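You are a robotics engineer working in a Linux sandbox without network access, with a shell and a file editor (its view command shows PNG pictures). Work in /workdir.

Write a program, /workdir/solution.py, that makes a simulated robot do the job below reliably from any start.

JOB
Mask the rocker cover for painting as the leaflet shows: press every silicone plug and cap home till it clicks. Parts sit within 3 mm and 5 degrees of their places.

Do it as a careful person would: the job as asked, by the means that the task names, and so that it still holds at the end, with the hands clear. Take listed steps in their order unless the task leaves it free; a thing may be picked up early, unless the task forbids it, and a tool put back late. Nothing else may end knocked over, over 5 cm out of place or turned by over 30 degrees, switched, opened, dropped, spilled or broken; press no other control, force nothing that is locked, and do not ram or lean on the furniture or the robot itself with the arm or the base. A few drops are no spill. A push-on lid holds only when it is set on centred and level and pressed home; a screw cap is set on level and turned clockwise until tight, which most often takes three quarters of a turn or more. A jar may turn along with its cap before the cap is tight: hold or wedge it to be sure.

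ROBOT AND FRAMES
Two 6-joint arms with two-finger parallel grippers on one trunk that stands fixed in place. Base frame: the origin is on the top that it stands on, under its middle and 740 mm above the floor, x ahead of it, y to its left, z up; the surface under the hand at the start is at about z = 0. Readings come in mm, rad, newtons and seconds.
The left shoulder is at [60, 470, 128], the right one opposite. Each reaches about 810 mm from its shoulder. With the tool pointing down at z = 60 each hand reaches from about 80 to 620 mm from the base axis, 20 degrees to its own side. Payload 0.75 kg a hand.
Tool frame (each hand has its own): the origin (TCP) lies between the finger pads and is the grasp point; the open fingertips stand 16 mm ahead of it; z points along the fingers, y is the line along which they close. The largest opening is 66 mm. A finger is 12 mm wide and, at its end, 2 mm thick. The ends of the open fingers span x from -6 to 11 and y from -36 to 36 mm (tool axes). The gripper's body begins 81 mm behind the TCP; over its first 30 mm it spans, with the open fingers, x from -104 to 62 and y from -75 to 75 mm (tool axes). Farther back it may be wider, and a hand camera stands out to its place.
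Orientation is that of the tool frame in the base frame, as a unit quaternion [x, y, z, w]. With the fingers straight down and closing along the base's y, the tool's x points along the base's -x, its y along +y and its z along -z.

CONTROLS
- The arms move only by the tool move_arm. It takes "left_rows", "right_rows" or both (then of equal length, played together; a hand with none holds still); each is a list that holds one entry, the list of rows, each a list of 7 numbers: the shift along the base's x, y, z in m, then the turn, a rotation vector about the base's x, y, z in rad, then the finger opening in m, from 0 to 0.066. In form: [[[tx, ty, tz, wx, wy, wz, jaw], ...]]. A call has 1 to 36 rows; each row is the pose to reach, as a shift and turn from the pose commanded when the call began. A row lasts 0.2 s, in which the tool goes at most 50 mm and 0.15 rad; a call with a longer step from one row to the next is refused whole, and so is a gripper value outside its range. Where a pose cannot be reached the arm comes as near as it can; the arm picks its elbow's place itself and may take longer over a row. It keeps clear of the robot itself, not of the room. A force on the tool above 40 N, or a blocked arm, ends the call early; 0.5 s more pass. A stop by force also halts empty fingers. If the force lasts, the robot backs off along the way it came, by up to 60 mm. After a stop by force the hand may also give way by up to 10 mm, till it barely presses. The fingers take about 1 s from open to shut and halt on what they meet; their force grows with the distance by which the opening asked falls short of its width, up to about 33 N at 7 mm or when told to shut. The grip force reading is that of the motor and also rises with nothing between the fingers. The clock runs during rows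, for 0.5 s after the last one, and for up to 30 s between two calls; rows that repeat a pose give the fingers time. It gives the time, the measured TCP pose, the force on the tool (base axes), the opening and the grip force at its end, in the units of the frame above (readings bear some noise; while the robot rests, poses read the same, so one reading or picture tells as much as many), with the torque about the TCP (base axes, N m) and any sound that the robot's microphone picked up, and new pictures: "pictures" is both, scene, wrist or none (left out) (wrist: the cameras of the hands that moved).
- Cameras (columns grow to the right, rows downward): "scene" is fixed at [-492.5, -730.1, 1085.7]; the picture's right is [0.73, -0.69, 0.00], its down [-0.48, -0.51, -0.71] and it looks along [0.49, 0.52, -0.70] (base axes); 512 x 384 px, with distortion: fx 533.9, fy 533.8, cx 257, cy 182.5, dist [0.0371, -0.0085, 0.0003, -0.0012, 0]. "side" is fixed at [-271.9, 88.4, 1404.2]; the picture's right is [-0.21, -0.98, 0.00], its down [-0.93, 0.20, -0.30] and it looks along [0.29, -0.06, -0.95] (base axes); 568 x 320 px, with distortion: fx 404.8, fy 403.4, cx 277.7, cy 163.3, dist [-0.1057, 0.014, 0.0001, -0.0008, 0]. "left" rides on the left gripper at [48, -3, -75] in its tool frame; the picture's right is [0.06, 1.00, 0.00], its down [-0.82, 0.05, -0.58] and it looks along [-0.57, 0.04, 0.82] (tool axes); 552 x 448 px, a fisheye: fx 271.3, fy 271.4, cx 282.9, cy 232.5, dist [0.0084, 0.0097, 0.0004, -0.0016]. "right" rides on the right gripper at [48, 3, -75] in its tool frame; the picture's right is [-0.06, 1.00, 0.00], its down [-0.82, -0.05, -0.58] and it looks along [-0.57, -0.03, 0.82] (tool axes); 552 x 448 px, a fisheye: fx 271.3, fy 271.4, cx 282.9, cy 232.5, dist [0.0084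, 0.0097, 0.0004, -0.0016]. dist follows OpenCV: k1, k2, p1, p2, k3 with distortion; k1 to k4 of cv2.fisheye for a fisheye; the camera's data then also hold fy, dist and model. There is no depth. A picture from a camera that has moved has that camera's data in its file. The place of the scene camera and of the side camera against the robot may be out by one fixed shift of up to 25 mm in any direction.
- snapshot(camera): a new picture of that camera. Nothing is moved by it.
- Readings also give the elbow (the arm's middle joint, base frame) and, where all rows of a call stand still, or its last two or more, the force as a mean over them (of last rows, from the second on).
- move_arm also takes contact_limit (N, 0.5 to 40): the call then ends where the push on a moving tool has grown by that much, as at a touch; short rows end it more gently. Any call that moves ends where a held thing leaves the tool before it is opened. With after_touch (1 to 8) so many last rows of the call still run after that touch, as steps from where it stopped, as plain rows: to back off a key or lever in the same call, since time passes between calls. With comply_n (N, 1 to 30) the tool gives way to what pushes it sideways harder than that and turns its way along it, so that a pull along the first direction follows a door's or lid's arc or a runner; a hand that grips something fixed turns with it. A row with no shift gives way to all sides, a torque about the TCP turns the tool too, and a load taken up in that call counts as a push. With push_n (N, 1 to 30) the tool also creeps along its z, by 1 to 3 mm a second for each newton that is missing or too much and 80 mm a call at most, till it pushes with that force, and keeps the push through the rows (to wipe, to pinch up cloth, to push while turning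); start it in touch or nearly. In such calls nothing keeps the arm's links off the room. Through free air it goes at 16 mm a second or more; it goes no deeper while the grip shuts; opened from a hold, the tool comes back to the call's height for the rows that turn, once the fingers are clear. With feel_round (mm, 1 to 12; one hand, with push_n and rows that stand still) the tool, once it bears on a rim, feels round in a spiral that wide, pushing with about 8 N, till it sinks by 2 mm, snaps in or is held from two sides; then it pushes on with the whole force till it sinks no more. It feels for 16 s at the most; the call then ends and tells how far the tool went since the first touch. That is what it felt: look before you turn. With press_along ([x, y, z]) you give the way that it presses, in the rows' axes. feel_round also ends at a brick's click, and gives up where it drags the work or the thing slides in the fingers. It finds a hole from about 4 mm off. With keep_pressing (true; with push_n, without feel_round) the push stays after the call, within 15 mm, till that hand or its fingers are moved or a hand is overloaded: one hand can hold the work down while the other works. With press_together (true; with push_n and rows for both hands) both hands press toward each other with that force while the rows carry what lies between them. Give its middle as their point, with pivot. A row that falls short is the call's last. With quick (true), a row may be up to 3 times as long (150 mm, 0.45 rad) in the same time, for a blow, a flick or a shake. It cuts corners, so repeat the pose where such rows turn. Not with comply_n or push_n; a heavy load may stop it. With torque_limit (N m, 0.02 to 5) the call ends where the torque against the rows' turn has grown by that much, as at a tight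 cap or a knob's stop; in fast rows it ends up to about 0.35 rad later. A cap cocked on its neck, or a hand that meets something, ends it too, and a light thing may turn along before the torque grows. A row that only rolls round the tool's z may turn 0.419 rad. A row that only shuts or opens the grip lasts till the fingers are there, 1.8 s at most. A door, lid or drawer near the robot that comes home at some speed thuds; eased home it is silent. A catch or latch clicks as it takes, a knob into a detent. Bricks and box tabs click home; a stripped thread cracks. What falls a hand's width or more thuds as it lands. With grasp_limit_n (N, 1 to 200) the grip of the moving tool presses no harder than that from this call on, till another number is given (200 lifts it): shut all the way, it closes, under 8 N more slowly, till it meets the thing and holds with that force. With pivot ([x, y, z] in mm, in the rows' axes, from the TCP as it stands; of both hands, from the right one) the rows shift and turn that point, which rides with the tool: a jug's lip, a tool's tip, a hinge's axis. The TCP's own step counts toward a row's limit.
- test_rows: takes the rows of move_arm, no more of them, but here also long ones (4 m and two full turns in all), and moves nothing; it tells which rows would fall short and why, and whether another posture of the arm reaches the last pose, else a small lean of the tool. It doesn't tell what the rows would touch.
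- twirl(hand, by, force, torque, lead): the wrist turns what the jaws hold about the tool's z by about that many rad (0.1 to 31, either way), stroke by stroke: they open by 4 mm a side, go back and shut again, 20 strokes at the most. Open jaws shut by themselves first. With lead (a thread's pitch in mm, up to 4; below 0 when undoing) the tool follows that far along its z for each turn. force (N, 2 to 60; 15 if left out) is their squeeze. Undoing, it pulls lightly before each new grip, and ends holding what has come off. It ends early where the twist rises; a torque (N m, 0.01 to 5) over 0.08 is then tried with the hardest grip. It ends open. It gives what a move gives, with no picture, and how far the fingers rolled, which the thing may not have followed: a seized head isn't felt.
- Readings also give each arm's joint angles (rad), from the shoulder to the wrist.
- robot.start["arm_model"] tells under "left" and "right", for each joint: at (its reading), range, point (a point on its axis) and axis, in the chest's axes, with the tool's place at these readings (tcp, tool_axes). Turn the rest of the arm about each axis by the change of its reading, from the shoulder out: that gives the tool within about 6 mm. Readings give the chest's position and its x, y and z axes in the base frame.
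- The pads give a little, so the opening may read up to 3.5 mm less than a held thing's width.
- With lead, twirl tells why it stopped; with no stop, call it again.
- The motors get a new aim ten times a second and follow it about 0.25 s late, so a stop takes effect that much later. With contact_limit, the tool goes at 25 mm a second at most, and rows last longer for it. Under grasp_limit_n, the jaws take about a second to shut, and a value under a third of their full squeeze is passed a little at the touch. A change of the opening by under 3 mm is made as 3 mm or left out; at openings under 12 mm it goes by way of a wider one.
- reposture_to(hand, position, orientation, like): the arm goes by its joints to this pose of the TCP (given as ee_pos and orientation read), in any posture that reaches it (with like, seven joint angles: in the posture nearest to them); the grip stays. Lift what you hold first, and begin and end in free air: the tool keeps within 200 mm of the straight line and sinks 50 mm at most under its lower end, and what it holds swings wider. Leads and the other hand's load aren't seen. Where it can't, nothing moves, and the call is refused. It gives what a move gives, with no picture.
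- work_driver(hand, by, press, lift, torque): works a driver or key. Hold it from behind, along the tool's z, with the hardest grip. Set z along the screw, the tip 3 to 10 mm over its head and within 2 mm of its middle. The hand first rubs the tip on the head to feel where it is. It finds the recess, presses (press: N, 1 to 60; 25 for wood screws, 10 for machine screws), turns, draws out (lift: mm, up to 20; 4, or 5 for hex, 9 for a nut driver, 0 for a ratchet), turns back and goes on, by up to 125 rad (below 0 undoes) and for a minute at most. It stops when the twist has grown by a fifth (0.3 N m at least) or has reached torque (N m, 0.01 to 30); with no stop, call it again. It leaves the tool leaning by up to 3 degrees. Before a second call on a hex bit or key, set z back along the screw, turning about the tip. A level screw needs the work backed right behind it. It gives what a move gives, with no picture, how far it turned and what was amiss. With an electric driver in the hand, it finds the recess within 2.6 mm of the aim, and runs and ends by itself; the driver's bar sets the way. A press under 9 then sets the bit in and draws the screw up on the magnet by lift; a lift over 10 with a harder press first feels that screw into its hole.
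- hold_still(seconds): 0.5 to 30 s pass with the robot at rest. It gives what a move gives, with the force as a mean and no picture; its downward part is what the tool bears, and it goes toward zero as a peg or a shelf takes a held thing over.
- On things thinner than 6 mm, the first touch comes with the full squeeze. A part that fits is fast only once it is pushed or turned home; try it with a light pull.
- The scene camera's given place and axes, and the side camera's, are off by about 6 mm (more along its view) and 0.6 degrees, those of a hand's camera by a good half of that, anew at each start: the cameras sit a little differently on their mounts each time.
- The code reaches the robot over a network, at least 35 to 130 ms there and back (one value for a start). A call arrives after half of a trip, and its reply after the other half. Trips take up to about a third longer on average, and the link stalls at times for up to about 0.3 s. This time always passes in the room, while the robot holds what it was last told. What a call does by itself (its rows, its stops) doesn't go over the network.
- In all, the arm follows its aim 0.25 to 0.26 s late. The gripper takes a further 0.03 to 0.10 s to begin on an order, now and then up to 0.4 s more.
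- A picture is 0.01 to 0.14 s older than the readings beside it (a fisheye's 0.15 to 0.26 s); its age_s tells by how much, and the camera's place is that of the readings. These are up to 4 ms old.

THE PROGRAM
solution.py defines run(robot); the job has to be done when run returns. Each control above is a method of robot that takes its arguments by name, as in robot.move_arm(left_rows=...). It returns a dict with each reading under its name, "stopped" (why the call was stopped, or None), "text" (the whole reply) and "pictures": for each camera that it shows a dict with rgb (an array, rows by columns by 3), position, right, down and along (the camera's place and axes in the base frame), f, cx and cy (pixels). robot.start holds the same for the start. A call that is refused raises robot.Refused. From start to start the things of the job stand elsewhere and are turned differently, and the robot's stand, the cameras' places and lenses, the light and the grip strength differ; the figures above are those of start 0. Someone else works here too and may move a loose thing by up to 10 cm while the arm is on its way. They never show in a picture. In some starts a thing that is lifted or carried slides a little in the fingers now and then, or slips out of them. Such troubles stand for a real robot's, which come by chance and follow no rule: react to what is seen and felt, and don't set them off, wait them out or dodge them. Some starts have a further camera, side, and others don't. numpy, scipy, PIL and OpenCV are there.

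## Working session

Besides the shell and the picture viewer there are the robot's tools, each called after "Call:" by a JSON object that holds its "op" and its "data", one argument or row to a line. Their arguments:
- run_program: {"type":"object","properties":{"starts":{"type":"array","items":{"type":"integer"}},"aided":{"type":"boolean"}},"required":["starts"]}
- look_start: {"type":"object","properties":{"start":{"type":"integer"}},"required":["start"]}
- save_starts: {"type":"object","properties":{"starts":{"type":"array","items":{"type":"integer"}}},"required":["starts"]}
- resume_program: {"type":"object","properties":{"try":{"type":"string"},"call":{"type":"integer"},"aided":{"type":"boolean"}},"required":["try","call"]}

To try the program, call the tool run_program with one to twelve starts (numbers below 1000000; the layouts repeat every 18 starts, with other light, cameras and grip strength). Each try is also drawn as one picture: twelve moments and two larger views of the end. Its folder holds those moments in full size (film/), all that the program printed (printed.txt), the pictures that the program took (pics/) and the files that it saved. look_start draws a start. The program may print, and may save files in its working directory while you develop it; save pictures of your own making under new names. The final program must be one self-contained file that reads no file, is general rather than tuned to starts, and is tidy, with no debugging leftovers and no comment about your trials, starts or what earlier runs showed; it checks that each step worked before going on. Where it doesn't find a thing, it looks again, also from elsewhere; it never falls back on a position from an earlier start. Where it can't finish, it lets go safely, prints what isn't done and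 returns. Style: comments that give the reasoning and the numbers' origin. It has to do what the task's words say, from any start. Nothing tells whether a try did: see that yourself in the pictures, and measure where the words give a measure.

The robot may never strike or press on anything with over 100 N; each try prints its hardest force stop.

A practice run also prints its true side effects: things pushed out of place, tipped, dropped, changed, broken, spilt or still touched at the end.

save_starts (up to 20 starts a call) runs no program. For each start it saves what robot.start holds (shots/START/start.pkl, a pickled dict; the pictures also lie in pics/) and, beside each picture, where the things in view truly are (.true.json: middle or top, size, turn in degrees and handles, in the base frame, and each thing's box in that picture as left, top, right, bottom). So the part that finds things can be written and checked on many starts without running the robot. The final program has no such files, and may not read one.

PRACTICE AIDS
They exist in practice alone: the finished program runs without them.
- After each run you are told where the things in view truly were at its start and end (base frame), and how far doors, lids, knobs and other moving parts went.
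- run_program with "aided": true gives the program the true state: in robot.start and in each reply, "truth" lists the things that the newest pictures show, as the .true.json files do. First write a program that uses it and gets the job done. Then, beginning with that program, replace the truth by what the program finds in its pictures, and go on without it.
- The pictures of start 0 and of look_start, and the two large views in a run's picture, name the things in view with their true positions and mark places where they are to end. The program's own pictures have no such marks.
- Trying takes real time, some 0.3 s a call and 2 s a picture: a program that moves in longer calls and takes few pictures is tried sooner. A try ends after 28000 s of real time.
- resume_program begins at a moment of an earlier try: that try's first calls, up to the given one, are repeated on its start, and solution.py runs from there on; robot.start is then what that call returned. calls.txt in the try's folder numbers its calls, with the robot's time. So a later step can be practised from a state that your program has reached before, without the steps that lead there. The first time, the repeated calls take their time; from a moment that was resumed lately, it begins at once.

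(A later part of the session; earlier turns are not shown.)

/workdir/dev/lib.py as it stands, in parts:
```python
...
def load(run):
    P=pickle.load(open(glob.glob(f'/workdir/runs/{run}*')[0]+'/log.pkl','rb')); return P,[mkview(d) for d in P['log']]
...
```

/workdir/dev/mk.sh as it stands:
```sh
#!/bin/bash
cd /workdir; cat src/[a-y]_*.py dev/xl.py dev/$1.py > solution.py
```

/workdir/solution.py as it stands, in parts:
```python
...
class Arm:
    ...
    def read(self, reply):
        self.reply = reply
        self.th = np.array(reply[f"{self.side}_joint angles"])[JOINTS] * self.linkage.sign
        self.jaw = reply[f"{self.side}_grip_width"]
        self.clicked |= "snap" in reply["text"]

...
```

```bash
cd /workdir; cat src/a_base.py src/b_kin.py src/e_arm.py
```

```text
import itertools
from dataclasses import dataclass, replace
from functools import cached_property

import cv2
import numpy as np
from scipy.linalg import block_diag
from scipy.optimize import linear_sum_assignment
from scipy.spatial import cKDTree
from scipy.spatial.transform import Rotation

# ---------------------------------------------------------------------------
# The things of the job.  Lengths are in mm.  All places are given in the
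# cover's frame: origin under its middle on the bench, x away from the robot,
# y to the left (toward the filler neck), z up.  The sizes were measured in
# calibrated close pictures.
# ---------------------------------------------------------------------------
UP = np.array([0.0, 0.0, 1.0])


@dataclass(frozen=True, eq=False)
class Kind:
    """A sort of part, and the places on the cover that take it."""
    name: str
    cap: bool          # a cap goes over a pin, a plug into a bore
    length: float
    r_tip: float       # radius of the end that goes first
    r_top: float       # radius of the end that is pressed on
    chamfer: float     # of that top end
    hue: tuple         # range of its hue in degrees, and its least saturation
    tint: tuple        # weights of R, G, B that set its colour off from the bench
    r_fit: float       # radius of the bore or of the pin
    r_boss: float      # radius of the boss round the bore, or of the pad under the pin
    z_boss: float      # height of that boss or pad
    z_mouth: float     # height at which part and place meet: the bore's rim, the pin's end
    z_home: float      # height of the part's tip once it is home
    places: tuple


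YELLOW = Kind("yellow filler plug", False, 31.6, 13.6, 18.5, 0.9, (41, 68, 0.47), (0.3, 0.8, -1.5),
              16.0, 20.5, 55.5, 55.5, 44.0, ((-44, 120),))
RED = Kind("red well plug", False, 31.6, 9.5, 14.4, 0.9, (-20, 12, 0.40), (1.0, -1.6, 0.2),
           12.0, 16.5, 55.3, 55.3, 44.0, ((0, 80), (0, 0), (0, -80)))
BLUE = Kind("blue thread plug", False, 29.5, 3.5, 7.7, 1.2, (205, 240, 0.33), (-1.0, -0.3, 1.1),
            5.4, 10.0, 54.4, 54.4, 44.0, ((0, -132), (-48, -120), (-48, -40), (-48, 40)))
ORANGE = Kind("orange stub cap", True, 26.0, 9.1, 9.1, 2.3, (14, 40, 0.55), (1.2, -0.4, -1.6),
              5.55, 10.1, 46.4, 67.0, 47.0, ((48, -85), (48, -130)))
GREEN = Kind("green stud cap", True, 23.4, 5.9, 5.9, 1.8, (85, 155, 0.25), (-1.1, 1.5, -0.4),
             2.75, 7.1, 46.4, 64.0, 47.0, ((50, 122), (4, 134), (48, 45), (48, -35)))
KINDS = (YELLOW, RED, BLUE, ORANGE, GREEN)      # the order of the leaflet's steps 2 to 6
PLACES = [(kind, xy) for kind in KINDS for xy in kind.places]
FLANGE = np.array([86.0, 170.0, 4.5])           # half width, half length, height
DECK = np.array([73.0, 157.0, 46.0])            # the same of the cover's raised body


# ---------------------------------------------------------------------------
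# Small geometry
# ---------------------------------------------------------------------------
def unit(v):
    return v / (np.linalg.norm(v, axis=-1, keepdims=True) + 1e-12)


def turn(rotvec):
    return Rotation.from_rotvec(rotvec).as_matrix()


def turn_between(R_to, R_from):
    """Rotation vector, in the outer frame, that takes R_from to R_to."""
    return Rotation.from_matrix(R_to @ np.swapaxes(R_from, -1, -2)).as_rotvec()


def about(axis, angle):
    """Rotations by the given angles about the x (0), y (1) or z (2) axis."""
    c, s = np.cos(angle), np.sin(angle)
    i, j = (axis + 1) % 3, (axis + 2) % 3
    R = np.zeros(np.shape(angle) + (3, 3))
    R[..., axis, axis] = 1
    R[..., i, i] = R[..., j, j] = c
    R[..., j, i], R[..., i, j] = s, -s
    return R


def apply(R, v):
    return np.einsum("...ij,...j->...i", R, v)


def across(axis):
    """Two unit vectors square to the axis and to each other."""
    u = unit(np.cross(axis, np.eye(3)[np.argmin(np.abs(axis))]))
    return u, np.cross(axis, u)


def corners(low, high):
    return np.array(list(itertools.product(*zip(low, high))), float)


def circle(centre, radius, count=16):
    a = np.arange(count) * 2 * np.pi / count
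    return np.asarray(centre, float) + radius * np.c_[np.cos(a), np.sin(a), 0 * a]


def placed(points, R, p):
    """Points given in a moving frame, for one pose of it or for each of many."""
    return points @ np.swapaxes(R, -1, -2) + p[..., None, :]


def hand_axes(heading, lean):
    """Tool axes of a hand whose camera looks toward `heading`.  With no lean the
    fingers point straight down; a positive lean swings them toward the heading,
    which lowers the camera, and a negative one lowers the bracket opposite."""
    return about(2, heading) @ about(1, np.pi - lean)


def gauss_newton(residual, x, steps, delta=1e-4):
    """Least squares.  `residual` gives (values, their robust scales); a value
    beyond its scale counts ever less.  Returns x and its information matrix."""
    x = np.array(x, float)
    for _ in range(steps):
        r, scale = residual(x)
        jac = np.stack([(residual(x + e)[0] - r) / delta for e in np.eye(len(x)) * delta], 1)
        w = 1 / (1 + (r / scale) ** 2)
        info = jac.T @ (jac * w[:, None])
        x -= np.linalg.solve(info + 1e-9 * np.eye(len(x)), jac.T @ (w * r))
    return x, info


def with_prior(values, scale, prior):
    """Joins measured residuals and prior ones, which are never discounted."""
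    return (np.r_[values, prior],
            np.r_[np.broadcast_to(scale, len(values)), np.full(len(prior), np.inf)])


# ---------------------------------------------------------------------------
# Kinematics and their calibration
# ---------------------------------------------------------------------------
JOINTS = [0, 1, 3, 4, 5, 6]        # of the seven readings, the third is no joint
JOINT_AXES = (2, 1, 1, 2, 1, 2)    # with the arm straight up: z, y, y, z, y, z


class Linkage:
    """One arm as its motors read it, in the robot's base frame.  The angles are
    signed so that both arms have the same formulas."""

    def __init__(self, model, chest):
        R, t, axes, points = np.eye(3), np.array(chest, float), [], []
        for j in JOINTS:                                   # unwind the model to all zeros
            axis, point = unit(np.array(model["axis"][j])), np.array(model["point"][j])
            axes.append(R @ axis)
            points.append(R @ point + t)
            back = turn(-model["at"][j] * axis)
            t, R = t + R @ (point - back @ point), R @ back
        self.sign = np.sign([a[k] for a, k in zip(axes, JOINT_AXES)])
        self.limits = np.sort(np.array(model["range"])[JOINTS] * self.sign[:, None], 1)
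        self.shoulder = points[1]
        self.upper = (points[2] - points[1]) * [1, 0, 1]
        self.fore = points[4][2] - points[2][2]
        self.hand = (R @ model["tcp"] + t)[2] - points[4][2]

    def chain(self, th):
        """Tool axes, TCP, and each joint's axis and a point on it."""
        R, axes, frames = np.eye(3), [], []
        for j, k in enumerate(JOINT_AXES):
            R = R @ about(k, th[..., j])
            axes.append(R[..., k])
            frames.append(R)
        shoulder = np.broadcast_to(self.shoulder, axes[0].shape)
        elbow = shoulder + frames[1] @ self.upper
        wrist = elbow + frames[2][..., 2] * self.fore
        points = [shoulder, shoulder, elbow, wrist, wrist, wrist]
        return R, wrist + R[..., 2] * self.hand, np.stack(axes, -2), np.stack(points, -2)

    def pose(self, th):
        return self.chain(th)[:2]

    def jacobian(self, th, point=(0, 0, 0)):
        """Shift (mm) of a point of the tool, and the tool's turn, per radian of each joint."""
        R, p, axes, points = self.chain(th)
        return np.r_[np.cross(axes, p + R @ np.array(point, float) - points).T, axes.T]

    def angles(self, R, p):
        """Joint angles for a pose, elbow up and wrist bent down; NaN beyond reach."""
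        w = p - R[..., 2] * self.hand - self.shoulder
        upper, crank = np.linalg.norm(self.upper), np.arctan2(self.upper[0], self.upper[2])
        out = np.hypot(w[..., 0], w[..., 1])
        cos = (out ** 2 + w[..., 2] ** 2 - upper ** 2 - self.fore ** 2) / (2 * upper * self.fore)
        bend = np.arccos(np.where(np.abs(cos) < 1, cos, np.nan))
        th0 = np.arctan2(w[..., 1], w[..., 0])
        th1 = (np.arctan2(out, w[..., 2]) - crank
               - np.arctan2(self.fore * np.sin(bend), upper + self.fore * np.cos(bend)))
        th2 = bend + crank
        W = np.swapaxes(about(2, th0) @ about(1, th1 + th2), -1, -2) @ R
        return np.stack([th0, th1, th2, np.arctan2(W[..., 1, 2], W[..., 0, 2]),
                         np.arccos(np.clip(W[..., 2, 2], -1, 1)),
                         np.arctan2(W[..., 2, 1], -W[..., 2, 0])], -1)

    def weight_torque(self, th):
        """Torque of the arm's own weight at each joint, N m, from rough link masses."""
        R, p, axes, points = self.chain(th)
        shoulder, elbow, wrist = points[..., 1, :], points[..., 2, :], points[..., 4, :]
        masses = ((0.8, 0.25 * shoulder + 0.75 * elbow, 2), (1.1, 0.5 * (elbow + wrist), 3),
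                  (1.0, p + R @ np.array([-15.0, 0, -120]), 6))
        torque = np.zeros(th.shape)
        for kg, centre, joints in masses:
            moment = np.cross(centre[..., None, :] - points, -9.81e-3 * kg * UP)
            torque[..., :joints] += (moment * axes).sum(-1)[..., :joints]
        return torque


class Calibration:
    """Where the tool truly is, in the cover's frame, for given joint readings.

    The readings are degrees off, but in an orderly way: each joint has a zero
    error and bends under weight, and the arm's foot stands somewhere relative to
    the cover.  Every picture that shows the cover refines these numbers."""

    # Prior spreads: zero errors (rad), bending (rad per N m), the foot's turn (rad)
    # and shift (mm), and what the fingers' outline leaves open of the camera's mount.
    SPREAD = np.r_[[0.05] * 6, 1e-6, 0.002, 0.004, 0.015, 0.015, 1e-6,
                   0.008, 0.008, 0.2, 200, 200, 4, [0.003] * 3, [0.3] * 3]
    # What this model cannot explain in one picture (play in the gears): rad, mm.
    SLACK = np.r_[[0.003] * 3, [0.6] * 3]

    def __init__(self, linkage):
        self.linkage = linkage
        self.x = np.zeros(len(self.SPREAD))
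        self.mount = None          # the camera's axes and place in the tool frame
        self.sightings = []

    def tool(self, th, x=None):
        x = (self.x if x is None else x) * self.SPREAD
        R, p = self.linkage.pose(th + x[:6] + x[6:12] * self.linkage.weight_torque(th))
        foot = turn(x[12:15])
        return foot @ R, (p - self.linkage.shoulder) @ foot.T + self.linkage.shoulder + x[15:18]

    def shoulder(self):
        return self.linkage.shoulder + (self.x * self.SPREAD)[15:18]

    def elbow(self, th):
        return self.linkage.chain(th)[3][..., 2, :] - self.linkage.shoulder + self.shoulder()

    def elbow_back(self, th):
        """The upper arm's far end, from which the elbow joint is cranked forward."""
        th = th + (self.x * self.SPREAD)[:6]
        return self.shoulder() + (about(2, th[..., 0]) @ about(1, th[..., 1]))[..., 2] * self.linkage.upper[2]

    def camera_in_tool(self, x=None):
        x = (self.x if x is None else x) * self.SPREAD
        return turn(x[18:21]) @ self.mount[0], self.mount[1] + x[21:24]

    def camera(self, th, x=None):
        (R, p), (Rm, pm) = self.tool(th, x), self.camera_in_tool(x)
        return R @ Rm, p + R @ pm

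    def angles(self, R, p):
        """The joint readings at which the tool is truly at this pose."""
        x = self.x * self.SPREAD
        foot, shoulder = turn(x[12:15]), self.linkage.shoulder
        th = self.linkage.angles(foot.T @ R, (p - x[15:18] - shoulder) @ foot + shoulder) - x[:6]
        return th - x[6:12] * self.linkage.weight_torque(th)

    def stand_with(self, other):
        """Both arms stand on one base, so the other's foot is a first guess at this one's."""
        self.x[12:18] = other.x[12:18]
        arm_to_arm = self.linkage.shoulder - other.linkage.shoulder
        self.x[15:18] += (turn((other.x * self.SPREAD)[12:15]) @ arm_to_arm - arm_to_arm) / self.SPREAD[15:18]

    def add(self, th, R, p, covariance):
        whiten = np.linalg.cholesky(np.linalg.inv(covariance + np.diag(self.SLACK ** 2))).T
        self.sightings.append((th, R, p, whiten))
        th, R, p, whiten = map(np.array, zip(*self.sightings))

        def residual(x):
            Rc, pc = self.camera(th, x)
            return with_prior(apply(whiten, np.c_[turn_between(Rc, R), pc - p]).ravel(), 4.0, x)

        if len(self.sightings) == 1:       # the first one tells where the cover is at all
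            self.x[15:17] += (p[0] - self.camera(th[0])[1])[:2] / self.SPREAD[15:17]
        self.x = gauss_newton(residual, self.x, 8 if len(th) < 8 else 2)[0]


# ---------------------------------------------------------------------------
# Moving an arm
# ---------------------------------------------------------------------------
# How hard each joint pulls toward its aim, N m per rad, measured by pressing on the bench.
STIFFNESS = np.array([115.0, 170.0, 350.0, 25.0, 57.0, 10.0])
JAW_OPEN = 66.0
# Limits of the squeeze in N.  The full one flattens a hollow cap so that its pin won't go in.
GENTLE_GRIP, FULL_GRIP = 6, 200
PAD = np.array([2.0, 0.0, 13.0])       # the point between the pads' ends at which parts are held


class Arm:
    """Moves one arm along paths of joint readings.  Every move leads each joint by
    its friction and ends by taking that lead back, so that the arm stops where it
    should, doesn't creep, and needs no record of what it was told before."""

    def __init__(self, robot, side):
        self.robot, self.side = robot, side
        self.linkage = Linkage(robot.start["arm_model"][side], robot.start["chest position"])
        self.calibration = Calibration(self.linkage)
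        self.clicked = False       # whether a part has been heard to snap home
        self.read(robot.start)
        self.jaw_aim = JAW_OPEN
        self.wall_y = np.inf
        self.gains = 1.0           # its camera's white balance
        self.setbacks = []         # postures in which something went wrong

    def read(self, reply):
        self.reply = reply
        self.th = np.array(reply[f"{self.side}_joint angles"])[JOINTS] * self.linkage.sign
        self.jaw = reply[f"{self.side}_grip_width"]
        self.clicked |= "snap" in reply["text"]

    def holding(self):
        return self.jaw_aim == 0 and self.jaw > 4 and "left the tool" not in (self.reply.get("stopped") or "")

    def pose(self):
        return self.calibration.tool(self.th)

    def band(self, th):
        """How far (rad) friction keeps each joint behind its aim, whichever way it turns.
        Measured by swinging the joints to and fro; the shoulder's grows with the weight it bears."""
        return np.hypot([1.2, 10.5, 4.5, 2.3, 2.7, 0.8], [0, 1.7, 0, 0, 0, 0] * self.linkage.weight_torque(th)) / 1000

    def strides(self, path):
        """The length of each step in mm, a turn counting as 300 mm a radian."""
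        R, p = self.linkage.pose(path)
        return np.maximum(np.linalg.norm(np.diff(p, axis=0), axis=1), 300 * np.linalg.norm(turn_between(R[1:], R[:-1]), axis=1))

    def cut_up(self, path, step):
        """Points along the path, at most `step` apart."""
        fine = np.concatenate([np.linspace(a, b, 12, endpoint=False) for a, b in zip(path, path[1:])] + [path[-1:]])
        way = np.r_[0, np.cumsum(self.strides(fine) + 1e-6)]
        at = np.linspace(0, way[-1], int(way[-1] / step) + 2)
        return np.stack([np.interp(at, way, joint) for joint in fine.T], 1)

    def rows(self, aims, origin):
        (R0, p0), (R, p) = self.linkage.pose(origin), self.linkage.pose(np.array(aims))
        rows = np.c_[(p - p0) / 1000, turn_between(R, R0), np.full(len(p), self.jaw_aim / 1000)]
        return {f"{self.side}_rows": [rows.tolist()]}

    def can_reach(self, path):
        return "every row is in reach" in self.robot.test_rows(**self.rows(path, self.th))["text"]

    def play(self, aims, origin=None, picture=False, **options):
        """Sends joint aims as rows, 20 to a call so that no call turns by over 180 degrees."""
        origin = self.th if origin is None else origin
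        aims = np.vstack([origin, aims])
        long = np.flatnonzero(self.strides(aims) > 40)       # a row may go 50 mm and 0.15 rad
        aims = np.insert(aims, long + 1, (aims[long] + aims[long + 1]) / 2, 0)[1:]
        for k in range(0, len(aims), 20):
            chunk = aims[k:k + 20]
            if picture and k + 20 >= len(aims):
                options["pictures"] = "wrist"
            try:
                self.read(self.robot.move_arm(**self.rows(chunk, origin), **options))
            except self.robot.Refused as refusal:
                raise Trouble(f"a move was refused: {refusal}")
            if self.reply["stopped"] or "out of reach" in self.reply["text"]:
                return False
            origin = chunk[-1]
        return True

    def move(self, path, step=30.0, hold=2, picture=False):
        path = self.cut_up(np.vstack([self.th, path]), step)
        aims = path[1:] + self.band(path[1:]) * np.clip(np.diff(path, axis=0) * len(path) / 1.5e-3, -1, 1)
        if not self.play([*aims, *[aims[-1]] * hold, path[-1]], picture=picture):
            if "left the tool" not in (self.reply["stopped"] or ""):
                self.setbacks.append(path[-1])
            raise Trouble(f"the {self.side} arm was held up: {self.reply['stopped'] or 'out of reach'}")

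    def line(self, R, p):
        """Postures along the straight way to a pose."""
        R0, p0 = self.pose()
        t = np.linspace(0, 1, int(np.linalg.norm(p - p0) / 10) + 2)[1:, None]
        path = self.calibration.angles(turn(t * turn_between(R, R0)) @ R0, p0 + t * (p - p0))
        if not np.isfinite(path).all():
            raise Trouble(f"the {self.side} arm cannot reach")
        return path

    def miss(self, R, p, point=PAD):
        """How far a point of the tool is from where it would be in that pose."""
        R0, p0 = self.pose()
        return p + R @ point - p0 - R0 @ point

    def reach(self, R, p, point=PAD, tolerance=0.8, step=8.0):
        """Goes straight to a pose and corrects the miss, which is about a millimetre a move.
        A small sideways miss is taken out by the wrist, which has the least friction.
        Returns False if something under the hand keeps it from getting there."""
        self.move(self.line(R, p), step)
        short = 0
        for _ in range(4):
            miss = self.miss(R, p, point)
            LOG_MISS(self, R, p, point)
            short = short + 1 if miss[2] < -3 else 0
            if short == 2:
                return False
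            if np.linalg.norm(miss[:2]) > 2 or abs(miss[2]) > 2 * tolerance + 0.5:
                self.move(self.line(R, p))
            elif np.linalg.norm(miss[:2]) > tolerance:
                jac = self.linkage.jacobian(self.th, point)[:, 3:]
                swing = np.linalg.lstsq(np.r_[jac[:2], 30 * jac[3:]], np.r_[miss[:2], 0, 0, 0], rcond=None)[0]
                self.move([self.th + np.r_[0, 0, 0, swing]])
            else:
                break
        return True

    def grip(self, opening, force=FULL_GRIP):
        self.jaw_aim = min(opening, JAW_OPEN)
        self.play([self.th] * 2, grasp_limit_n=force)

    def press(self, R, p, point):
        """Goes down to this pose and pushes harder and harder, till a click is heard.
        The joints are springs, so each is led by the torque that a straight push asks of it;
        aiming the tool lower instead would skew the push and drag the cover."""
        path = self.cut_up(np.vstack([self.th, self.line(R, p)]), 2.5)
        aims = path[1:] + self.band(path[1:]) * np.clip((path[-1] - path[0]) / 1.5e-3, -1, 1)
        lead = -self.linkage.jacobian(path[-1], point)[2] / 1000 / STIFFNESS
        going, aim = self.play(aims), aims[-1]
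        LOG_PRESS(self, 0, R, p, point)
        for force in (7, 13, 19, 25):      # N, on top of what friction lets pass
            if self.clicked or not going:
                break
            ramp = np.linspace(aim, aims[-1] + force * lead, 4)[[1, 2, 3, 3, 3]]
            going, aim = self.play(ramp, aim), ramp[-1]
            LOG_PRESS(self, force, R, p, point)
        if going:
            self.play(np.linspace(aim, self.th, 5)[1:], aim)
```

```bash
cd /workdir; dev/mk.sh e15; python -c "import ast;ast.parse(open('solution.py').read())"; tail -3 solution.py
```

```text
    finally: xdump(robot,W)
    sys.stdout=out; print(len(W.filled),round(time.time()-t0),err)
FIRST=0
```

Call:
{"op": "run_program", "data": {
  "starts": [37,39,42]
}}

```text
start 37: the program ran to its end; ended at 61 s after 19 calls; force stops 0; side effects: none; picture: runs/028_start37/film.png
truly, at the start (base frame, mm): yellow filler plug middle [53.0, 330.0, 16.0], turned -87.0 degrees; red well plug middle [95.0, 225.0, 28.0], turned -88.0 degrees; red well plug middle [179.0, 308.0, 28.0], turned -90.0 degrees; red well plug middle [285.0, 325.0, 12.0], turned -53.0 degrees; blue thread plug middle [291.0, 265.0, 6.0], turned 138.0 degrees; blue thread plug middle [171.0, 187.0, 12.0], turned -112.0 degrees; blue thread plug middle [203.0, 268.0, 18.0], turned 124.0 degrees; blue thread plug middle [270.0, 221.0, 14.0], turned 3.0 degrees; orange stub cap middle [123.0, -316.0, 21.0], turned -121.0 degrees; orange stub cap middle [235.0, -192.0, 9.0], turned -101.0 degrees; green stud cap middle [157.0, -305.0, 18.0], turned 99.0 degrees; green stud cap middle [193.0, -332.0, 18.0], turned 164.0 degrees; green stud cap middle [182.0, -199.0, 6.0], turned 93.0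 degrees; green stud cap middle [204.0, -265.0, 18.0], turned 180.0 degrees; cap board middle [159.0, -283.0, 11.0], turned -90.0 degrees; plug board middle [174.0, 270.0, 10.0], turned -90.0 degrees
truly, at the end (base frame, mm): yellow filler plug middle [53.0, 330.0, 16.0], turned -87.0 degrees; red well plug middle [95.0, 225.0, 28.0], turned -88.0 degrees; red well plug middle [179.0, 308.0, 28.0], turned -90.0 degrees; red well plug middle [285.0, 325.0, 12.0], turned -53.0 degrees; blue thread plug middle [291.0, 265.0, 6.0], turned 138.0 degrees; blue thread plug middle [171.0, 187.0, 12.0], turned -112.0 degrees; blue thread plug middle [203.0, 268.0, 18.0], turned 124.0 degrees; blue thread plug middle [270.0, 221.0, 14.0], turned 3.0 degrees; orange stub cap middle [123.0, -316.0, 21.0], turned -121.0 degrees; orange stub cap middle [235.0, -192.0, 9.0], turned -101.0 degrees; green stud cap middle [157.0, -305.0, 18.0], turned 99.0 degrees; green stud cap middle [193.0, -332.0, 18.0], turned 164.0 degrees; green stud cap middle [182.0, -199.0, 6.0], turned 93.0 degrees; green stud cap middle [204.0, -265.0, 18.0], turned 180.0 degrees; plug board middle [174.0, 270.0, 10.0], turned -90.0 degrees; cap board middle [159.0, -283.0, 11.0], turned -90.0 degrees
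0 28 Trouble('the left arm was held up: stopped in row 11 (left hand): the arm was blocked; the commanded pose is now the measured one')

start 39: the program ran to its end; ended at 1587 s after 739 calls; force stops 0; side effects: none; picture: runs/028_start39/film.png
truly, at the start (base frame, mm): yellow filler plug middle [231.0, 379.0, 16.0], turned -2.0 degrees; red well plug middle [216.0, 238.0, 28.0], turned -90.0 degrees; red well plug middle [279.0, 308.0, 28.0], turned -90.0 degrees; red well plug middle [279.0, 238.0, 28.0], turned -90.0 degrees; blue thread plug middle [361.0, 316.0, 18.0], turned 81.0 degrees; blue thread plug middle [404.0, 220.0, 6.0], turned 13.0 degrees; blue thread plug middle [380.0, 275.0, 15.0], turned -12.0 degrees; blue thread plug middle [350.0, 173.0, 6.0], turned -61.0 degrees; orange stub cap middle [236.0, -262.0, 21.0], turned 171.0 degrees; orange stub cap middle [302.0, -371.0, 9.0], turned 91.0 degrees; green stud cap middle [337.0, -229.0, 18.0], turned 117.0 degrees; green stud cap middle [235.0, -306.0, 18.0], turned 56.0 degrees; green stud cap middle [176.0, -326.0, 18.0], turned 36.0 degrees; green stud cap middle [274.0, -239.0, 18.0], turned 61.0 degrees; masking leaflet middle [507.0, -24.0, 133.0], turned -98.0 degrees; rocker cover middle [270.0, -10.0, 34.0], turned -90.0 degrees
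truly, at the end (base frame, mm): yellow filler plug middle [225.0, 111.0, 60.0], turned 135.0 degrees; red well plug middle [269.0, 71.0, 60.0], turned 84.0 degrees; red well plug middle [269.0, -9.0, 60.0], turned 31.0 degrees; red well plug middle [269.0, -89.0, 60.0], turned -65.0 degrees; blue thread plug middle [269.0, -141.0, 59.0], turned 51.0 degrees; blue thread plug middle [221.0, -129.0, 59.0], turned 51.0 degrees; blue thread plug middle [221.0, 31.0, 59.0], turned 62.0 degrees; blue thread plug middle [221.0, -49.0, 59.0], turned 151.0 degrees; orange stub cap middle [317.0, -94.0, 60.0], turned -18.0 degrees; orange stub cap middle [317.0, -139.0, 60.0], turned 103.0 degrees; green stud cap middle [273.0, 125.0, 59.0], turned -107.0 degrees; green stud cap middle [317.0, 36.0, 59.0], turned -108.0 degrees; green stud cap middle [319.0, 113.0, 59.0], turned -58.0 degrees; green stud cap middle [317.0, -44.0, 59.0], turned -46.0 degrees; plug board middle [273.0, 272.0, 10.0], turned -91.0 degrees; cap board middle [260.0, -273.0, 11.0], turned -95.0 degrees
14 704

start 42: the program ran to its end; ended at 1556 s after 689 calls; force stops 0; side effects: none; picture: runs/028_start42/film.png
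truly, at the start (base frame, mm): yellow filler plug middle [216.0, 358.0, 28.0], turned -90.0 degrees; red well plug middle [216.0, 288.0, 28.0], turned -90.0 degrees; red well plug middle [302.0, 346.0, 28.0], turned -50.0 degrees; red well plug middle [255.0, 229.0, 14.0], turned -59.0 degrees; blue thread plug middle [198.0, 425.0, 6.0], turned -85.0 degrees; blue thread plug middle [271.0, 412.0, 15.0], turned 86.0 degrees; blue thread plug middle [359.0, 345.0, 18.0], turned 88.0 degrees; blue thread plug middle [369.0, 267.0, 15.0], turned -17.0 degrees; orange stub cap middle [298.0, -194.0, 21.0], turned -108.0 degrees; orange stub cap middle [219.0, -221.0, 21.0], turned 172.0 degrees; green stud cap middle [368.0, -258.0, 6.0], turned 10.0 degrees; green stud cap middle [361.0, -287.0, 12.0], turned -25.0 degrees; green stud cap middle [345.0, -182.0, 18.0], turned -92.0 degrees; green stud cap middle [259.0, -170.0, 18.0], turned -160.0 degrees; rocker cover middle [270.0, 40.0, 34.0], turned -90.0 degrees; plug board middle [274.0, 320.0, 10.0], turned -90.0 degrees
truly, at the end (base frame, mm): yellow filler plug middle [226.0, 160.0, 60.0], turned -144.0 degrees; red well plug middle [270.0, 40.0, 60.0], turned 126.0 degrees; red well plug middle [270.0, 120.0, 60.0], turned -102.0 degrees; red well plug middle [270.0, -40.0, 60.0], turned -117.0 degrees; blue thread plug middle [222.0, 0.0, 59.0], turned -105.0 degrees; blue thread plug middle [269.0, -92.0, 59.0], turned 68.0 degrees; blue thread plug middle [222.0, -80.0, 59.0], turned 99.0 degrees; blue thread plug middle [222.0, 80.0, 59.0], turned -128.0 degrees; orange stub cap middle [318.0, -90.0, 60.0], turned -34.0 degrees; orange stub cap middle [318.0, -45.0, 60.0], turned -34.0 degrees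; green stud cap middle [318.0, 85.0, 59.0], turned -98.0 degrees; green stud cap middle [318.0, 5.0, 59.0], turned -79.0 degrees; green stud cap middle [274.0, 174.0, 59.0], turned -74.0 degrees; green stud cap middle [320.0, 162.0, 59.0], turned -109.0 degrees; plug board middle [272.0, 322.0, 10.0], turned -90.0 degrees; cap board middle [268.0, -225.0, 11.0], turned -90.0 degrees
14 680
```

```bash
cd /workdir; cat runs/028_start37/notes.txt; cat runs/028_start37/calls.txt | cut -c1-200; ls runs/028_start37/film
```

```text
  !! stopped in row 11 (left hand): the arm was blocked; the commanded pose is now the measured one []
Traceback (most recent call last):
  File "solution.py", line 2047, in run
    W.start(); print([(p.kind.name[:3],round(p.support,2)) for p in W.loose])
    ~~~~~~~^^
  File "solution.py", line 1657, in start
    sides.append((self.survey(arm, cells, 7), cells.mean(0)))
                  ~~~~~~~~~~~^^^^^^^^^^^^^^^
  File "solution.py", line 1612, in survey
    views.append(self.look(arm, th, np.linalg.slogdet(so_far + worth(eyes, shown))[1].mean(1), terrain))
                 ~~~~~~~~~^^^^^^^^^^^^^^^^^^^^^^^^^^^^^^^^^^^^^^^^^^^^^^^^^^^^^^^^^^^^^^^^^^^^^^^^^^^^^
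  File "solution.py", line 1535, in look
    self.go_to_best(arm, candidates, merit, terrain)
    ~~~~~~~~~~~~~~~^^^^^^^^^^^^^^^^^^^^^^^^^^^^^^^^^
  File "solution.py", line 1531, in go_to_best
    return arm.move(path, picture=True)
           ~~~~~~~~^^^^^^^^^^^^^^^^^^^^
  File "solution.py", line 730, in move
    raise Trouble(f"the {self.side} arm was held up: {self.reply['stopped'] or 'out of reach'}")
<run_path>.Trouble: the left arm was held up: stopped in row 11 (left hand): the arm was blocked; the commanded pose is now the measured one
n about the tool's z of: [2.094, -3.84]
the left upper arm leant on something, up to 19 N
chest position: [-0.1, -0.0, 128.1]
chest axes: [[1.0, 0.0, 0.0], [0.0, 1.0, 0.0], [0.0, 0.0, 1.0]]
stops so far: 1
stopped in row 11 (left hand): the arm was blocked; the commanded pose is now the measured one : 66.0
right_finger_force: 0.0
right_joint angles: [0.208, -0.421, 0.0, 1.805, -0.002, 1.758, 0.208]
right_elbow: [-6.8, -484.0, 426.2]
right joints allow a turn about the tool's z of: [2.793, -3.142]
chest position: [-0.1, -0.0, 128.1]
chest axes: [[1.0, 0.0, 0.0], [0.0, 1.0, 0.0], [0.0, 0.0, 1.0]]
1 2.2 s move_arm
2 4.1 s move_arm
3 7.9 s move_arm
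4 11.2 s move_arm
5 15.1 s move_arm
6 17.6 s move_arm
7 22.4 s move_arm
8 26.3 s move_arm
9 29.5 s move_arm
10 34.4 s move_arm
11 35.2 s move_arm
12 39.9 s move_arm
13 41.8 s move_arm
14 45.3 s move_arm
15 50.0 s move_arm
16 51.0 s move_arm
17 54.2 s move_arm
18 57.7 s move_arm
19 60.5 s move_arm
00_0s.png
01_8s.png
02_15s.png
03_15s.png
04_22s.png
05_29s.png
06_35s.png
07_42s.png
08_50s.png
09_50s.png
10_58s.png
11_61s.png
```

View /workdir/runs/028_start37/film.png

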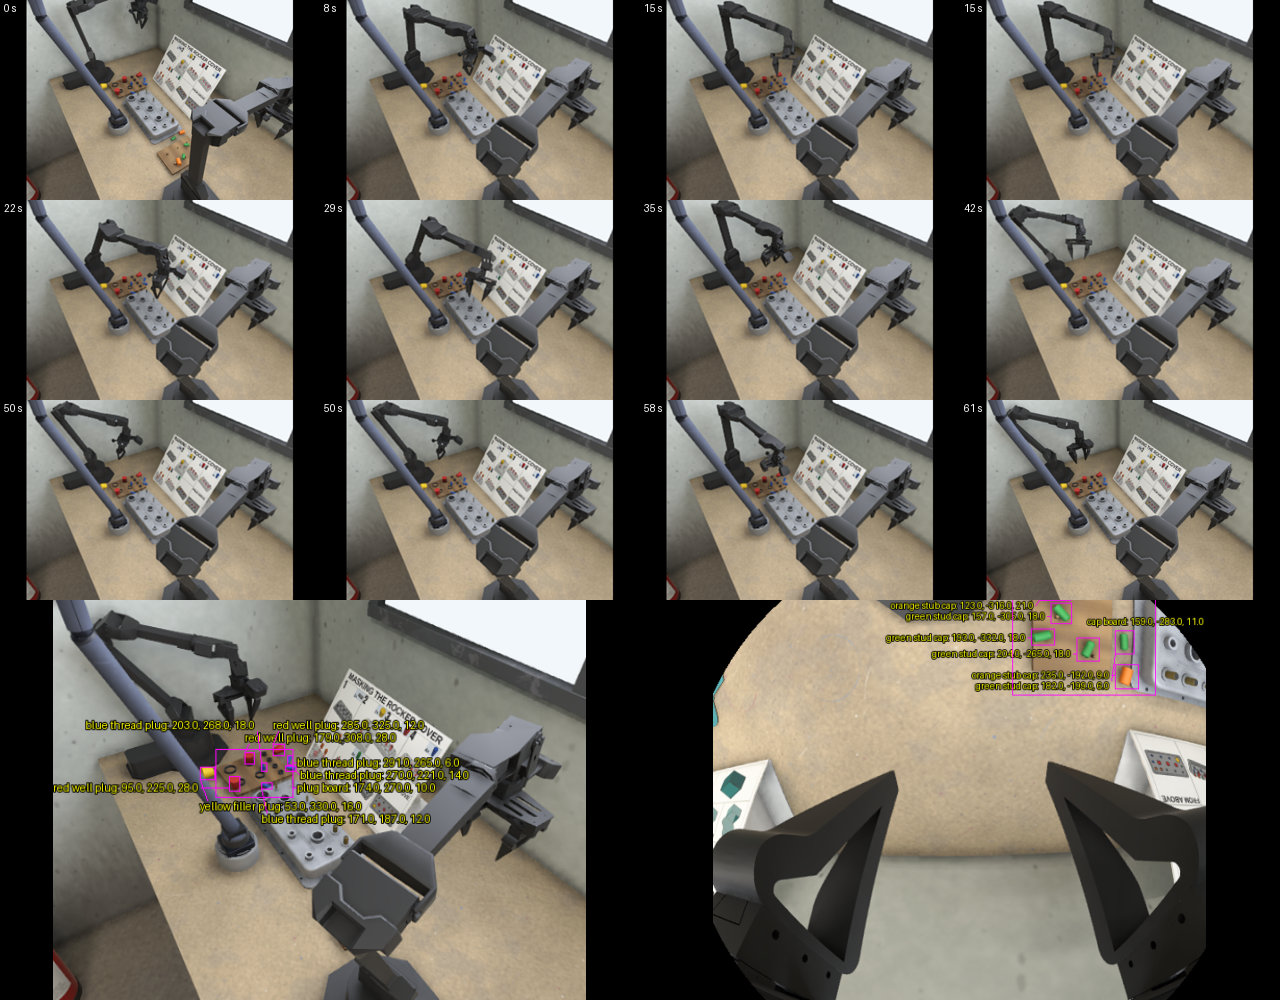

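```bash
cd /workdir; cat src/f_world.py; cat src/i_look.py; python - <<'E'
import pickle,numpy as np
np.set_printoptions(precision=3,suppress=True,linewidth=200)
L=pickle.load(open('runs/028_start37/log.pkl','rb'))
for k,o in L['moves']:
    s='left' if 'left_rows' in k else 'right'
    print(s,len(k[s+'_rows'][0]),o[s+'_joint angles'],o[s+'_elbow'],o[s+'_ee_pos'],[l for l in o['text'].split('\n') if 'leant' in l])
print(L['moves'][-1][1]['text'])
E
```

```text
# ---------------------------------------------------------------------------
# Room to move.  The cover and the boards slide at a few newtons, too little for
# a force stop, so every motion is checked against a map beforehand.
# ---------------------------------------------------------------------------
# The hand behind the fingers as boxes in the tool frame, from side pictures and from
# the data sheet: camera (two), finger rail, bracket opposite the camera (two), wrist.
HAND_BOXES = (((20, -13, -98), (53, 13, -72)), ((20, -13, -98), (63, 13, -82)),
              ((-16, -76, -104), (16, 76, -75)),
              ((-106, -24, -140), (-20, 24, -97)), ((-85, -22, -97), (-60, 22, -87)),
              ((-35, -28, -225), (25, 28, -104)))
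# A finger's cross-sections: z, then from x to x and from y to y (outward from its tip).
FINGER_SECTIONS = np.array([[17.5, -3.5, 7.5, 0, 2.2], [-35, -22, 18, 5, 25],
                            [-48, -27, 28, 6.5, 27], [-75, -22, 20, 6.5, 30]])
ARM_RADIUS = 30.0


def box_surface(low, high, spacing):
    axes = [np.linspace(a, b, int(np.ceil((b - a) / spacing)) + 1) for a, b in zip(low, high)]
    grid = np.stack(np.meshgrid(*axes), -1).reshape(-1, 3)
    return grid[((grid == low) | (grid == high)).any(1)]


def finger_surface():
    """Points on one finger, dense at its tip, where the obstacles are small."""
    points = []
    for z in (17.5, 15, 12, 8, 3, -3, -10, -18, -26, -35, -48, -62):
        x0, x1, y0, y1 = (np.interp(-z, -FINGER_SECTIONS[:, 0], c) for c in FINGER_SECTIONS.T[1:])
        ring = box_surface((x0, y0, z), (x1, y1, z), 2.8 + 0.15 * (17.5 - z))
        points.append(ring[np.isin(ring[:, 0], (x0, x1)) | np.isin(ring[:, 1], (y0, y1))])
    return np.concatenate(points)


HAND_POINTS = np.concatenate([box_surface(low, high, 15) for low, high in HAND_BOXES])
FINGER_POINTS = finger_surface()


class Terrain:
    """The height of whatever stands on the bench, on a grid of 1 mm.  What is clear
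    on such a map is also clear all the way up, so the hands come and go from above."""
    CORNER, CELLS = np.array([-480, -700]), np.array([1000, 1400])

    def __init__(self, solids):
        height = np.zeros(self.CELLS[::-1], np.float32)
        for points in sorted(solids, key=lambda s: s[:, 2].max()):
            outline = cv2.convexHull(np.round(points[:, :2] - self.CORNER).astype(np.int32))
            cv2.fillConvexPoly(height, outline, float(points[:, 2].max()))
        self.maps = {0: height}

    def height(self, points, margin=0):
        """The greatest height within `margin` mm of each point."""
        if margin not in self.maps:
            radius = min(margin, 4)
            disc = cv2.getStructuringElement(cv2.MORPH_ELLIPSE, (2 * radius + 1,) * 2)
            self.maps[margin] = cv2.dilate(self.maps[0], disc, iterations=margin // radius)
        cells = np.clip((points[..., :2] - self.CORNER + 0.5).astype(int), 0, self.CELLS - 1)
        return self.maps[margin][cells[..., 1], cells[..., 0]]

    def gap(self, points, margin):
        return (points[..., 2] - self.height(points, margin)).min(-1)

    def finger_gap(self, R, p, jaw, margin):
        return self.gap(placed(np.concatenate(both_fingers(FINGER_POINTS, jaw), -2), R, p), margin)

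    def hand_gap(self, R, p):
        return self.gap(placed(HAND_POINTS, R, p), 12)

    def forearm_gap(self, arm, th):
        R, p = arm.calibration.tool(th)
        wrist, t = p - R[..., 2] * arm.linkage.hand, np.linspace(0, 1, 8)[:, None]
        return self.gap(arm.calibration.elbow(th)[..., None, :] * t + wrist[..., None, :] * (1 - t), 44) - ARM_RADIUS

    def travel_gap(self, arm, th):
        """Room under the whole arm beyond what a quick move needs: it strays by up
        to 15 mm, and a held part stands out up to 30 mm from the fingertips."""
        R, p = arm.calibration.tool(th)
        hand = np.concatenate([HAND_POINTS[::4], *both_fingers(FINGER_POINTS[::8], JAW_OPEN)])
        tips = placed(np.array([[x, y, 16.0] for x in (-8, 12) for y in (-25, 0, 25)]), R, p)
        return np.minimum.reduce([self.gap(placed(hand, R, p), 28) - 15, self.gap(tips, 28) - 45,
                                  self.forearm_gap(arm, th) - 15])


def arm_solids(arm, th):
    """The hand and the links of an arm that is in the other's way."""
    R, p = arm.calibration.tool(th)
    fingers = np.concatenate(both_fingers(FINGER_POINTS, JAW_OPEN))
    solids = [placed(points, R, p) for points in [fingers] + [corners(*box) for box in HAND_BOXES]]
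    joints = (p - R[:, 2] * arm.linkage.hand, arm.calibration.elbow(th), arm.calibration.shoulder())
    for a, b in zip(joints, joints[1:]):
        solids.append(np.r_[circle(a, ARM_RADIUS), circle(b, ARM_RADIUS)] + ARM_RADIUS * UP)
    return solids


def strain(arm, th):
    """How awkward postures are: 0 for easy ones, infinite for those that won't do.
    Near a straight wrist or elbow, small errors of the aim swing the joints widely.
    The robot keeps its first joint within 1.34 rad of straight ahead on the inner side.
    An arm that folds up leans back, and its elbow (33 mm thick) may meet the side wall."""
    limits = arm.linkage.limits
    room = np.minimum(th - limits[:, 0], limits[:, 1] - th).min(-1) - 0.08
    wrist, elbow = th[..., 4] - 0.22, th[..., 2] - 0.5
    inward = 4 * (1.315 + np.sign(arm.linkage.shoulder[1]) * th[..., 0])
    wall = (arm.wall_y - 33 - 14 - arm.calibration.elbow_back(th)[..., 1]) / 60
    margins = (room, wrist, elbow, inward, wall)
    with np.errstate(invalid="ignore"):
        cost = sum(np.maximum(0, 1 - margin / 0.35) ** 2 for margin in margins)
        cost = cost + sum(2.5 * np.exp(-((th - setback) ** 2).sum(-1) / 0.35 ** 2) for setback in arm.setbacks)
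        return np.where(np.minimum.reduce(margins) > 0, cost, np.inf)


def way_up(arm, terrain, R, p):
    """Joint angles from this pose straight up to where the arm may travel, or None."""
    th = arm.calibration.angles(R, p + np.arange(0, 200, 10.0)[:, None] * UP)
    reached = np.logical_and.accumulate(np.isfinite(strain(arm, th)))
    free = np.flatnonzero(terrain.travel_gap(arm, th[reached]) > 2) if reached[0] else []
    return th[:free[0] + 1] if len(free) else None


def route(arm, terrain, start, goal):
    """A clear path between two postures, straight in the joints or by way of a third."""
    t = np.linspace(0, 1, 20)[1:-1, None]
    least = min(0, terrain.travel_gap(arm, np.array([start, goal])).min() - 3)
    random = np.random.default_rng(0)
    for spread in (0, 0.1, 0.2, 0.3, 0.5, 0.5, 0.7):
        noise = random.normal(0, spread, (60 if spread else 1, 6)) * [1, 1, 1, 0.7, 1, 1.5]
        vias = (start + goal) / 2 + noise - [0, spread, 0, 0, 0, 0]      # leaning back lifts the hand
        vias = vias[np.isfinite(strain(arm, vias))][:, None]
        if len(vias):
            paths = np.concatenate([start + t * (vias - start), vias, vias + t * (goal - vias)], 1)
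            paths = paths[np.isfinite(strain(arm, paths[:, 3:])).all(1)]
            clear = paths[terrain.travel_gap(arm, paths).min(1) >= least]
            if len(clear):
                length = np.linalg.norm(np.diff(arm.linkage.pose(clear)[1], axis=1), axis=-1).sum(1)
                return np.array([clear[length.argmin(), len(t)], goal])
    return None
# ---------------------------------------------------------------------------
# Choosing where to look from
# ---------------------------------------------------------------------------
def in_sight(terrain, eyes, targets):
    """For each eye and target, whether the line between them clears what stands about."""
    rays = unit(eyes[..., None, :] - targets)
    points = targets[:, None] + rays[..., None, :] * np.array([8, 15, 25, 40, 60, 85, 120.0])[:, None]
    return terrain.gap(points, 0) > 0


def viewpoints(arm, terrain, targets, nearest, farthest, random):
    """Clear postures in which the hand's camera faces the targets.  Returns them,
    the camera's places, and which targets each has in the part of the picture that
    the open fingers leave free: a band before their tips, and the gap between them."""
    n = 3000
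    R = hand_axes(random.uniform(-np.pi, np.pi, n), random.uniform(-0.7, 1.1, n))
    ray = unit(np.c_[-np.tan(random.uniform(0.05, 0.6, n)), random.uniform(-0.25, 0.25, n), np.ones(n)])
    eyes = targets[random.integers(len(targets), size=n)] - apply(R, ray) * random.uniform(nearest, farthest, (n, 1))
    th = arm.calibration.angles(R, eyes - R @ arm.calibration.mount[1])
    good = np.flatnonzero(strain(arm, th) < 0.6)
    good = good[terrain.travel_gap(arm, th[good]) > 0]
    local = unit(targets - eyes[good, None]) @ R[good]
    bearing, aside = np.arctan2(-local[..., 0], local[..., 2]), np.abs(local[..., 1])
    return th[good], eyes[good], (bearing > -0.1) & np.where(bearing < 0.38, aside < 0.62, (bearing < 0.9) & (aside < 0.24))


def sight_information(eyes, targets, shown):
    """What a picture tells about each target's place: much across the line of sight
    and nothing along it, falling with the square of the distance (1 at 200 mm)."""
    rays = eyes[..., None, :] - targets
    weight = shown * 200.0 ** 2 / (rays ** 2).sum(-1)
    rays = unit(rays)
    return weight[..., None, None] * (np.eye(3) - rays[..., :, None] * rays[..., None, :])


def steep_enough(eyes, targets):
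    """From under 35 degrees, parts hide one another; the worth of a view rises up to 55."""
    return np.clip((unit(eyes[..., None, :] - targets)[..., 2] - 0.55) / 0.27, 0, 1)
right 8 [0.208, -0.421, 0.0, 1.805, -0.002, 1.758, 0.208] [-6.8, -484.0, 426.2] [282.2, -423.9, 282.4] []
left 6 [0.211, -0.421, 0.0, 1.81, -0.002, 1.756, 0.211] [-7.0, 484.1, 426.1] [281.4, 422.9, 280.3] []
left 15 [1.11, 0.192, 0.0, 1.41, 0.002, 1.555, 0.407] [111.0, 366.0, 411.0] [243.2, 100.3, 201.7] []
left 11 [1.112, 0.464, 0.0, 0.979, 0.241, 1.815, 1.134] [143.0, 302.2, 370.2] [222.9, 36.3, 215.0] []
left 15 [0.932, 0.056, 0.0, 1.728, 0.637, 1.293, 1.658] [106.1, 409.0, 424.0] [201.5, 88.5, 198.2] []
left 8 [1.194, 0.37, 0.0, 1.325, 0.386, 1.185, 2.278] [120.0, 316.8, 386.1] [184.6, -34.6, 169.8] []
left 20 [1.201, 0.571, 0.0, 0.974, 0.215, 1.541, 0.428] [137.0, 272.0, 347.9] [209.7, -32.9, 161.5] []
left 16 [1.222, 0.707, 0.0, 0.71, 0.058, 1.787, -0.812] [142.0, 243.9, 316.8] [228.7, -26.2, 163.6] []
left 12 [1.077, 0.541, 0.0, 1.185, 0.639, 1.436, -1.559] [156.9, 289.1, 354.1] [195.0, -29.6, 147.0] []
left 20 [1.019, -0.061, 0.0, 1.868, -0.012, 1.703, -0.101] [81.1, 434.9, 430.9] [198.4, 249.1, 175.0] []
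left 1 [1.019, -0.063, 0.0, 1.871, -0.012, 1.703, -0.101] [81.1, 434.9, 430.9] [198.1, 249.8, 174.2] []
left 20 [0.113, -0.459, 0.0, 2.368, 0.536, 1.613, 0.782] [-19.1, 479.0, 422.9] [186.2, 353.1, 164.5] []
left 6 [-0.023, -0.457, 0.0, 2.414, 0.588, 1.628, 0.93] [-18.8, 467.9, 423.9] [188.6, 362.4, 161.2] []
left 14 [1.134, -0.185, 0.0, 2.121, -0.031, 1.33, 2.519] [60.8, 466.8, 434.1] [174.8, 237.9, 128.8] []
left 20 [0.415, -0.426, 0.0, 2.286, 0.059, 1.559, -0.012] [-4.4, 497.9, 426.1] [204.6, 393.2, 148.2] []
left 2 [0.415, -0.426, 0.0, 2.288, 0.059, 1.559, -0.021] [-4.4, 497.9, 426.1] [204.4, 393.4, 148.1] []
left 12 [1.227, -0.18, 0.0, 2.114, 0.152, 1.34, 0.812] [62.1, 464.9, 434.0] [120.1, 215.5, 131.1] []
left 14 [1.052, 0.059, 0.0, 1.965, -0.094, 1.693, -0.241] [97.9, 403.0, 424.1] [194.6, 272.0, 125.7] []
left 13 [0.367, -0.609, 0.0, 2.47, 0.209, 1.29, -0.922] [-55.0, 514.1, 408.1] [198.8, 374.1, 126.5] ['the left upper arm leant on something, up to 19 N']
t: 60.5
left_ee_pos: [198.8, 374.1, 126.5]
left_orientation: [0.573, 0.813, -0.098, 0.023]
left_ft_force: [-6.7, 7.9, -5.6]
left_wrist_torque: [-0.1, -0.31, 0.04]
left_grip_width: 66.0
left_finger_force: 0.1
left_joint angles: [0.367, -0.609, 0.0, 2.47, 0.209, 1.29, -0.922]
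left_elbow: [-55.0, 514.1, 408.1]
right_ee_pos: [281.1, -423.1, 282.5]
right_orientation: [0.0, 1.0, -0.001, 0.002]
right_ft_force: [0.2, -0.2, 0.6]
right_wrist_torque: [-0.01, -0.03, 0.04]
right_grip_width: 66.0
right_finger_force: 0.1
right_joint angles: [0.211, -0.424, 0.0, 1.806, -0.002, 1.758, 0.209]
right_elbow: [-6.8, -484.0, 426.2]
left joints allow a turn about the tool's z of: [2.094, -3.84]
the left upper arm leant on something, up to 19 N
chest position: [-0.1, -0.0, 128.1]
chest axes: [[1.0, 0.0, 0.0], [0.0, 1.0, 0.0], [0.0, 0.0, 1.0]]
stops so far: 1
stopped in row 11 (left hand): the arm was blocked; the commanded pose is now the measured one
```

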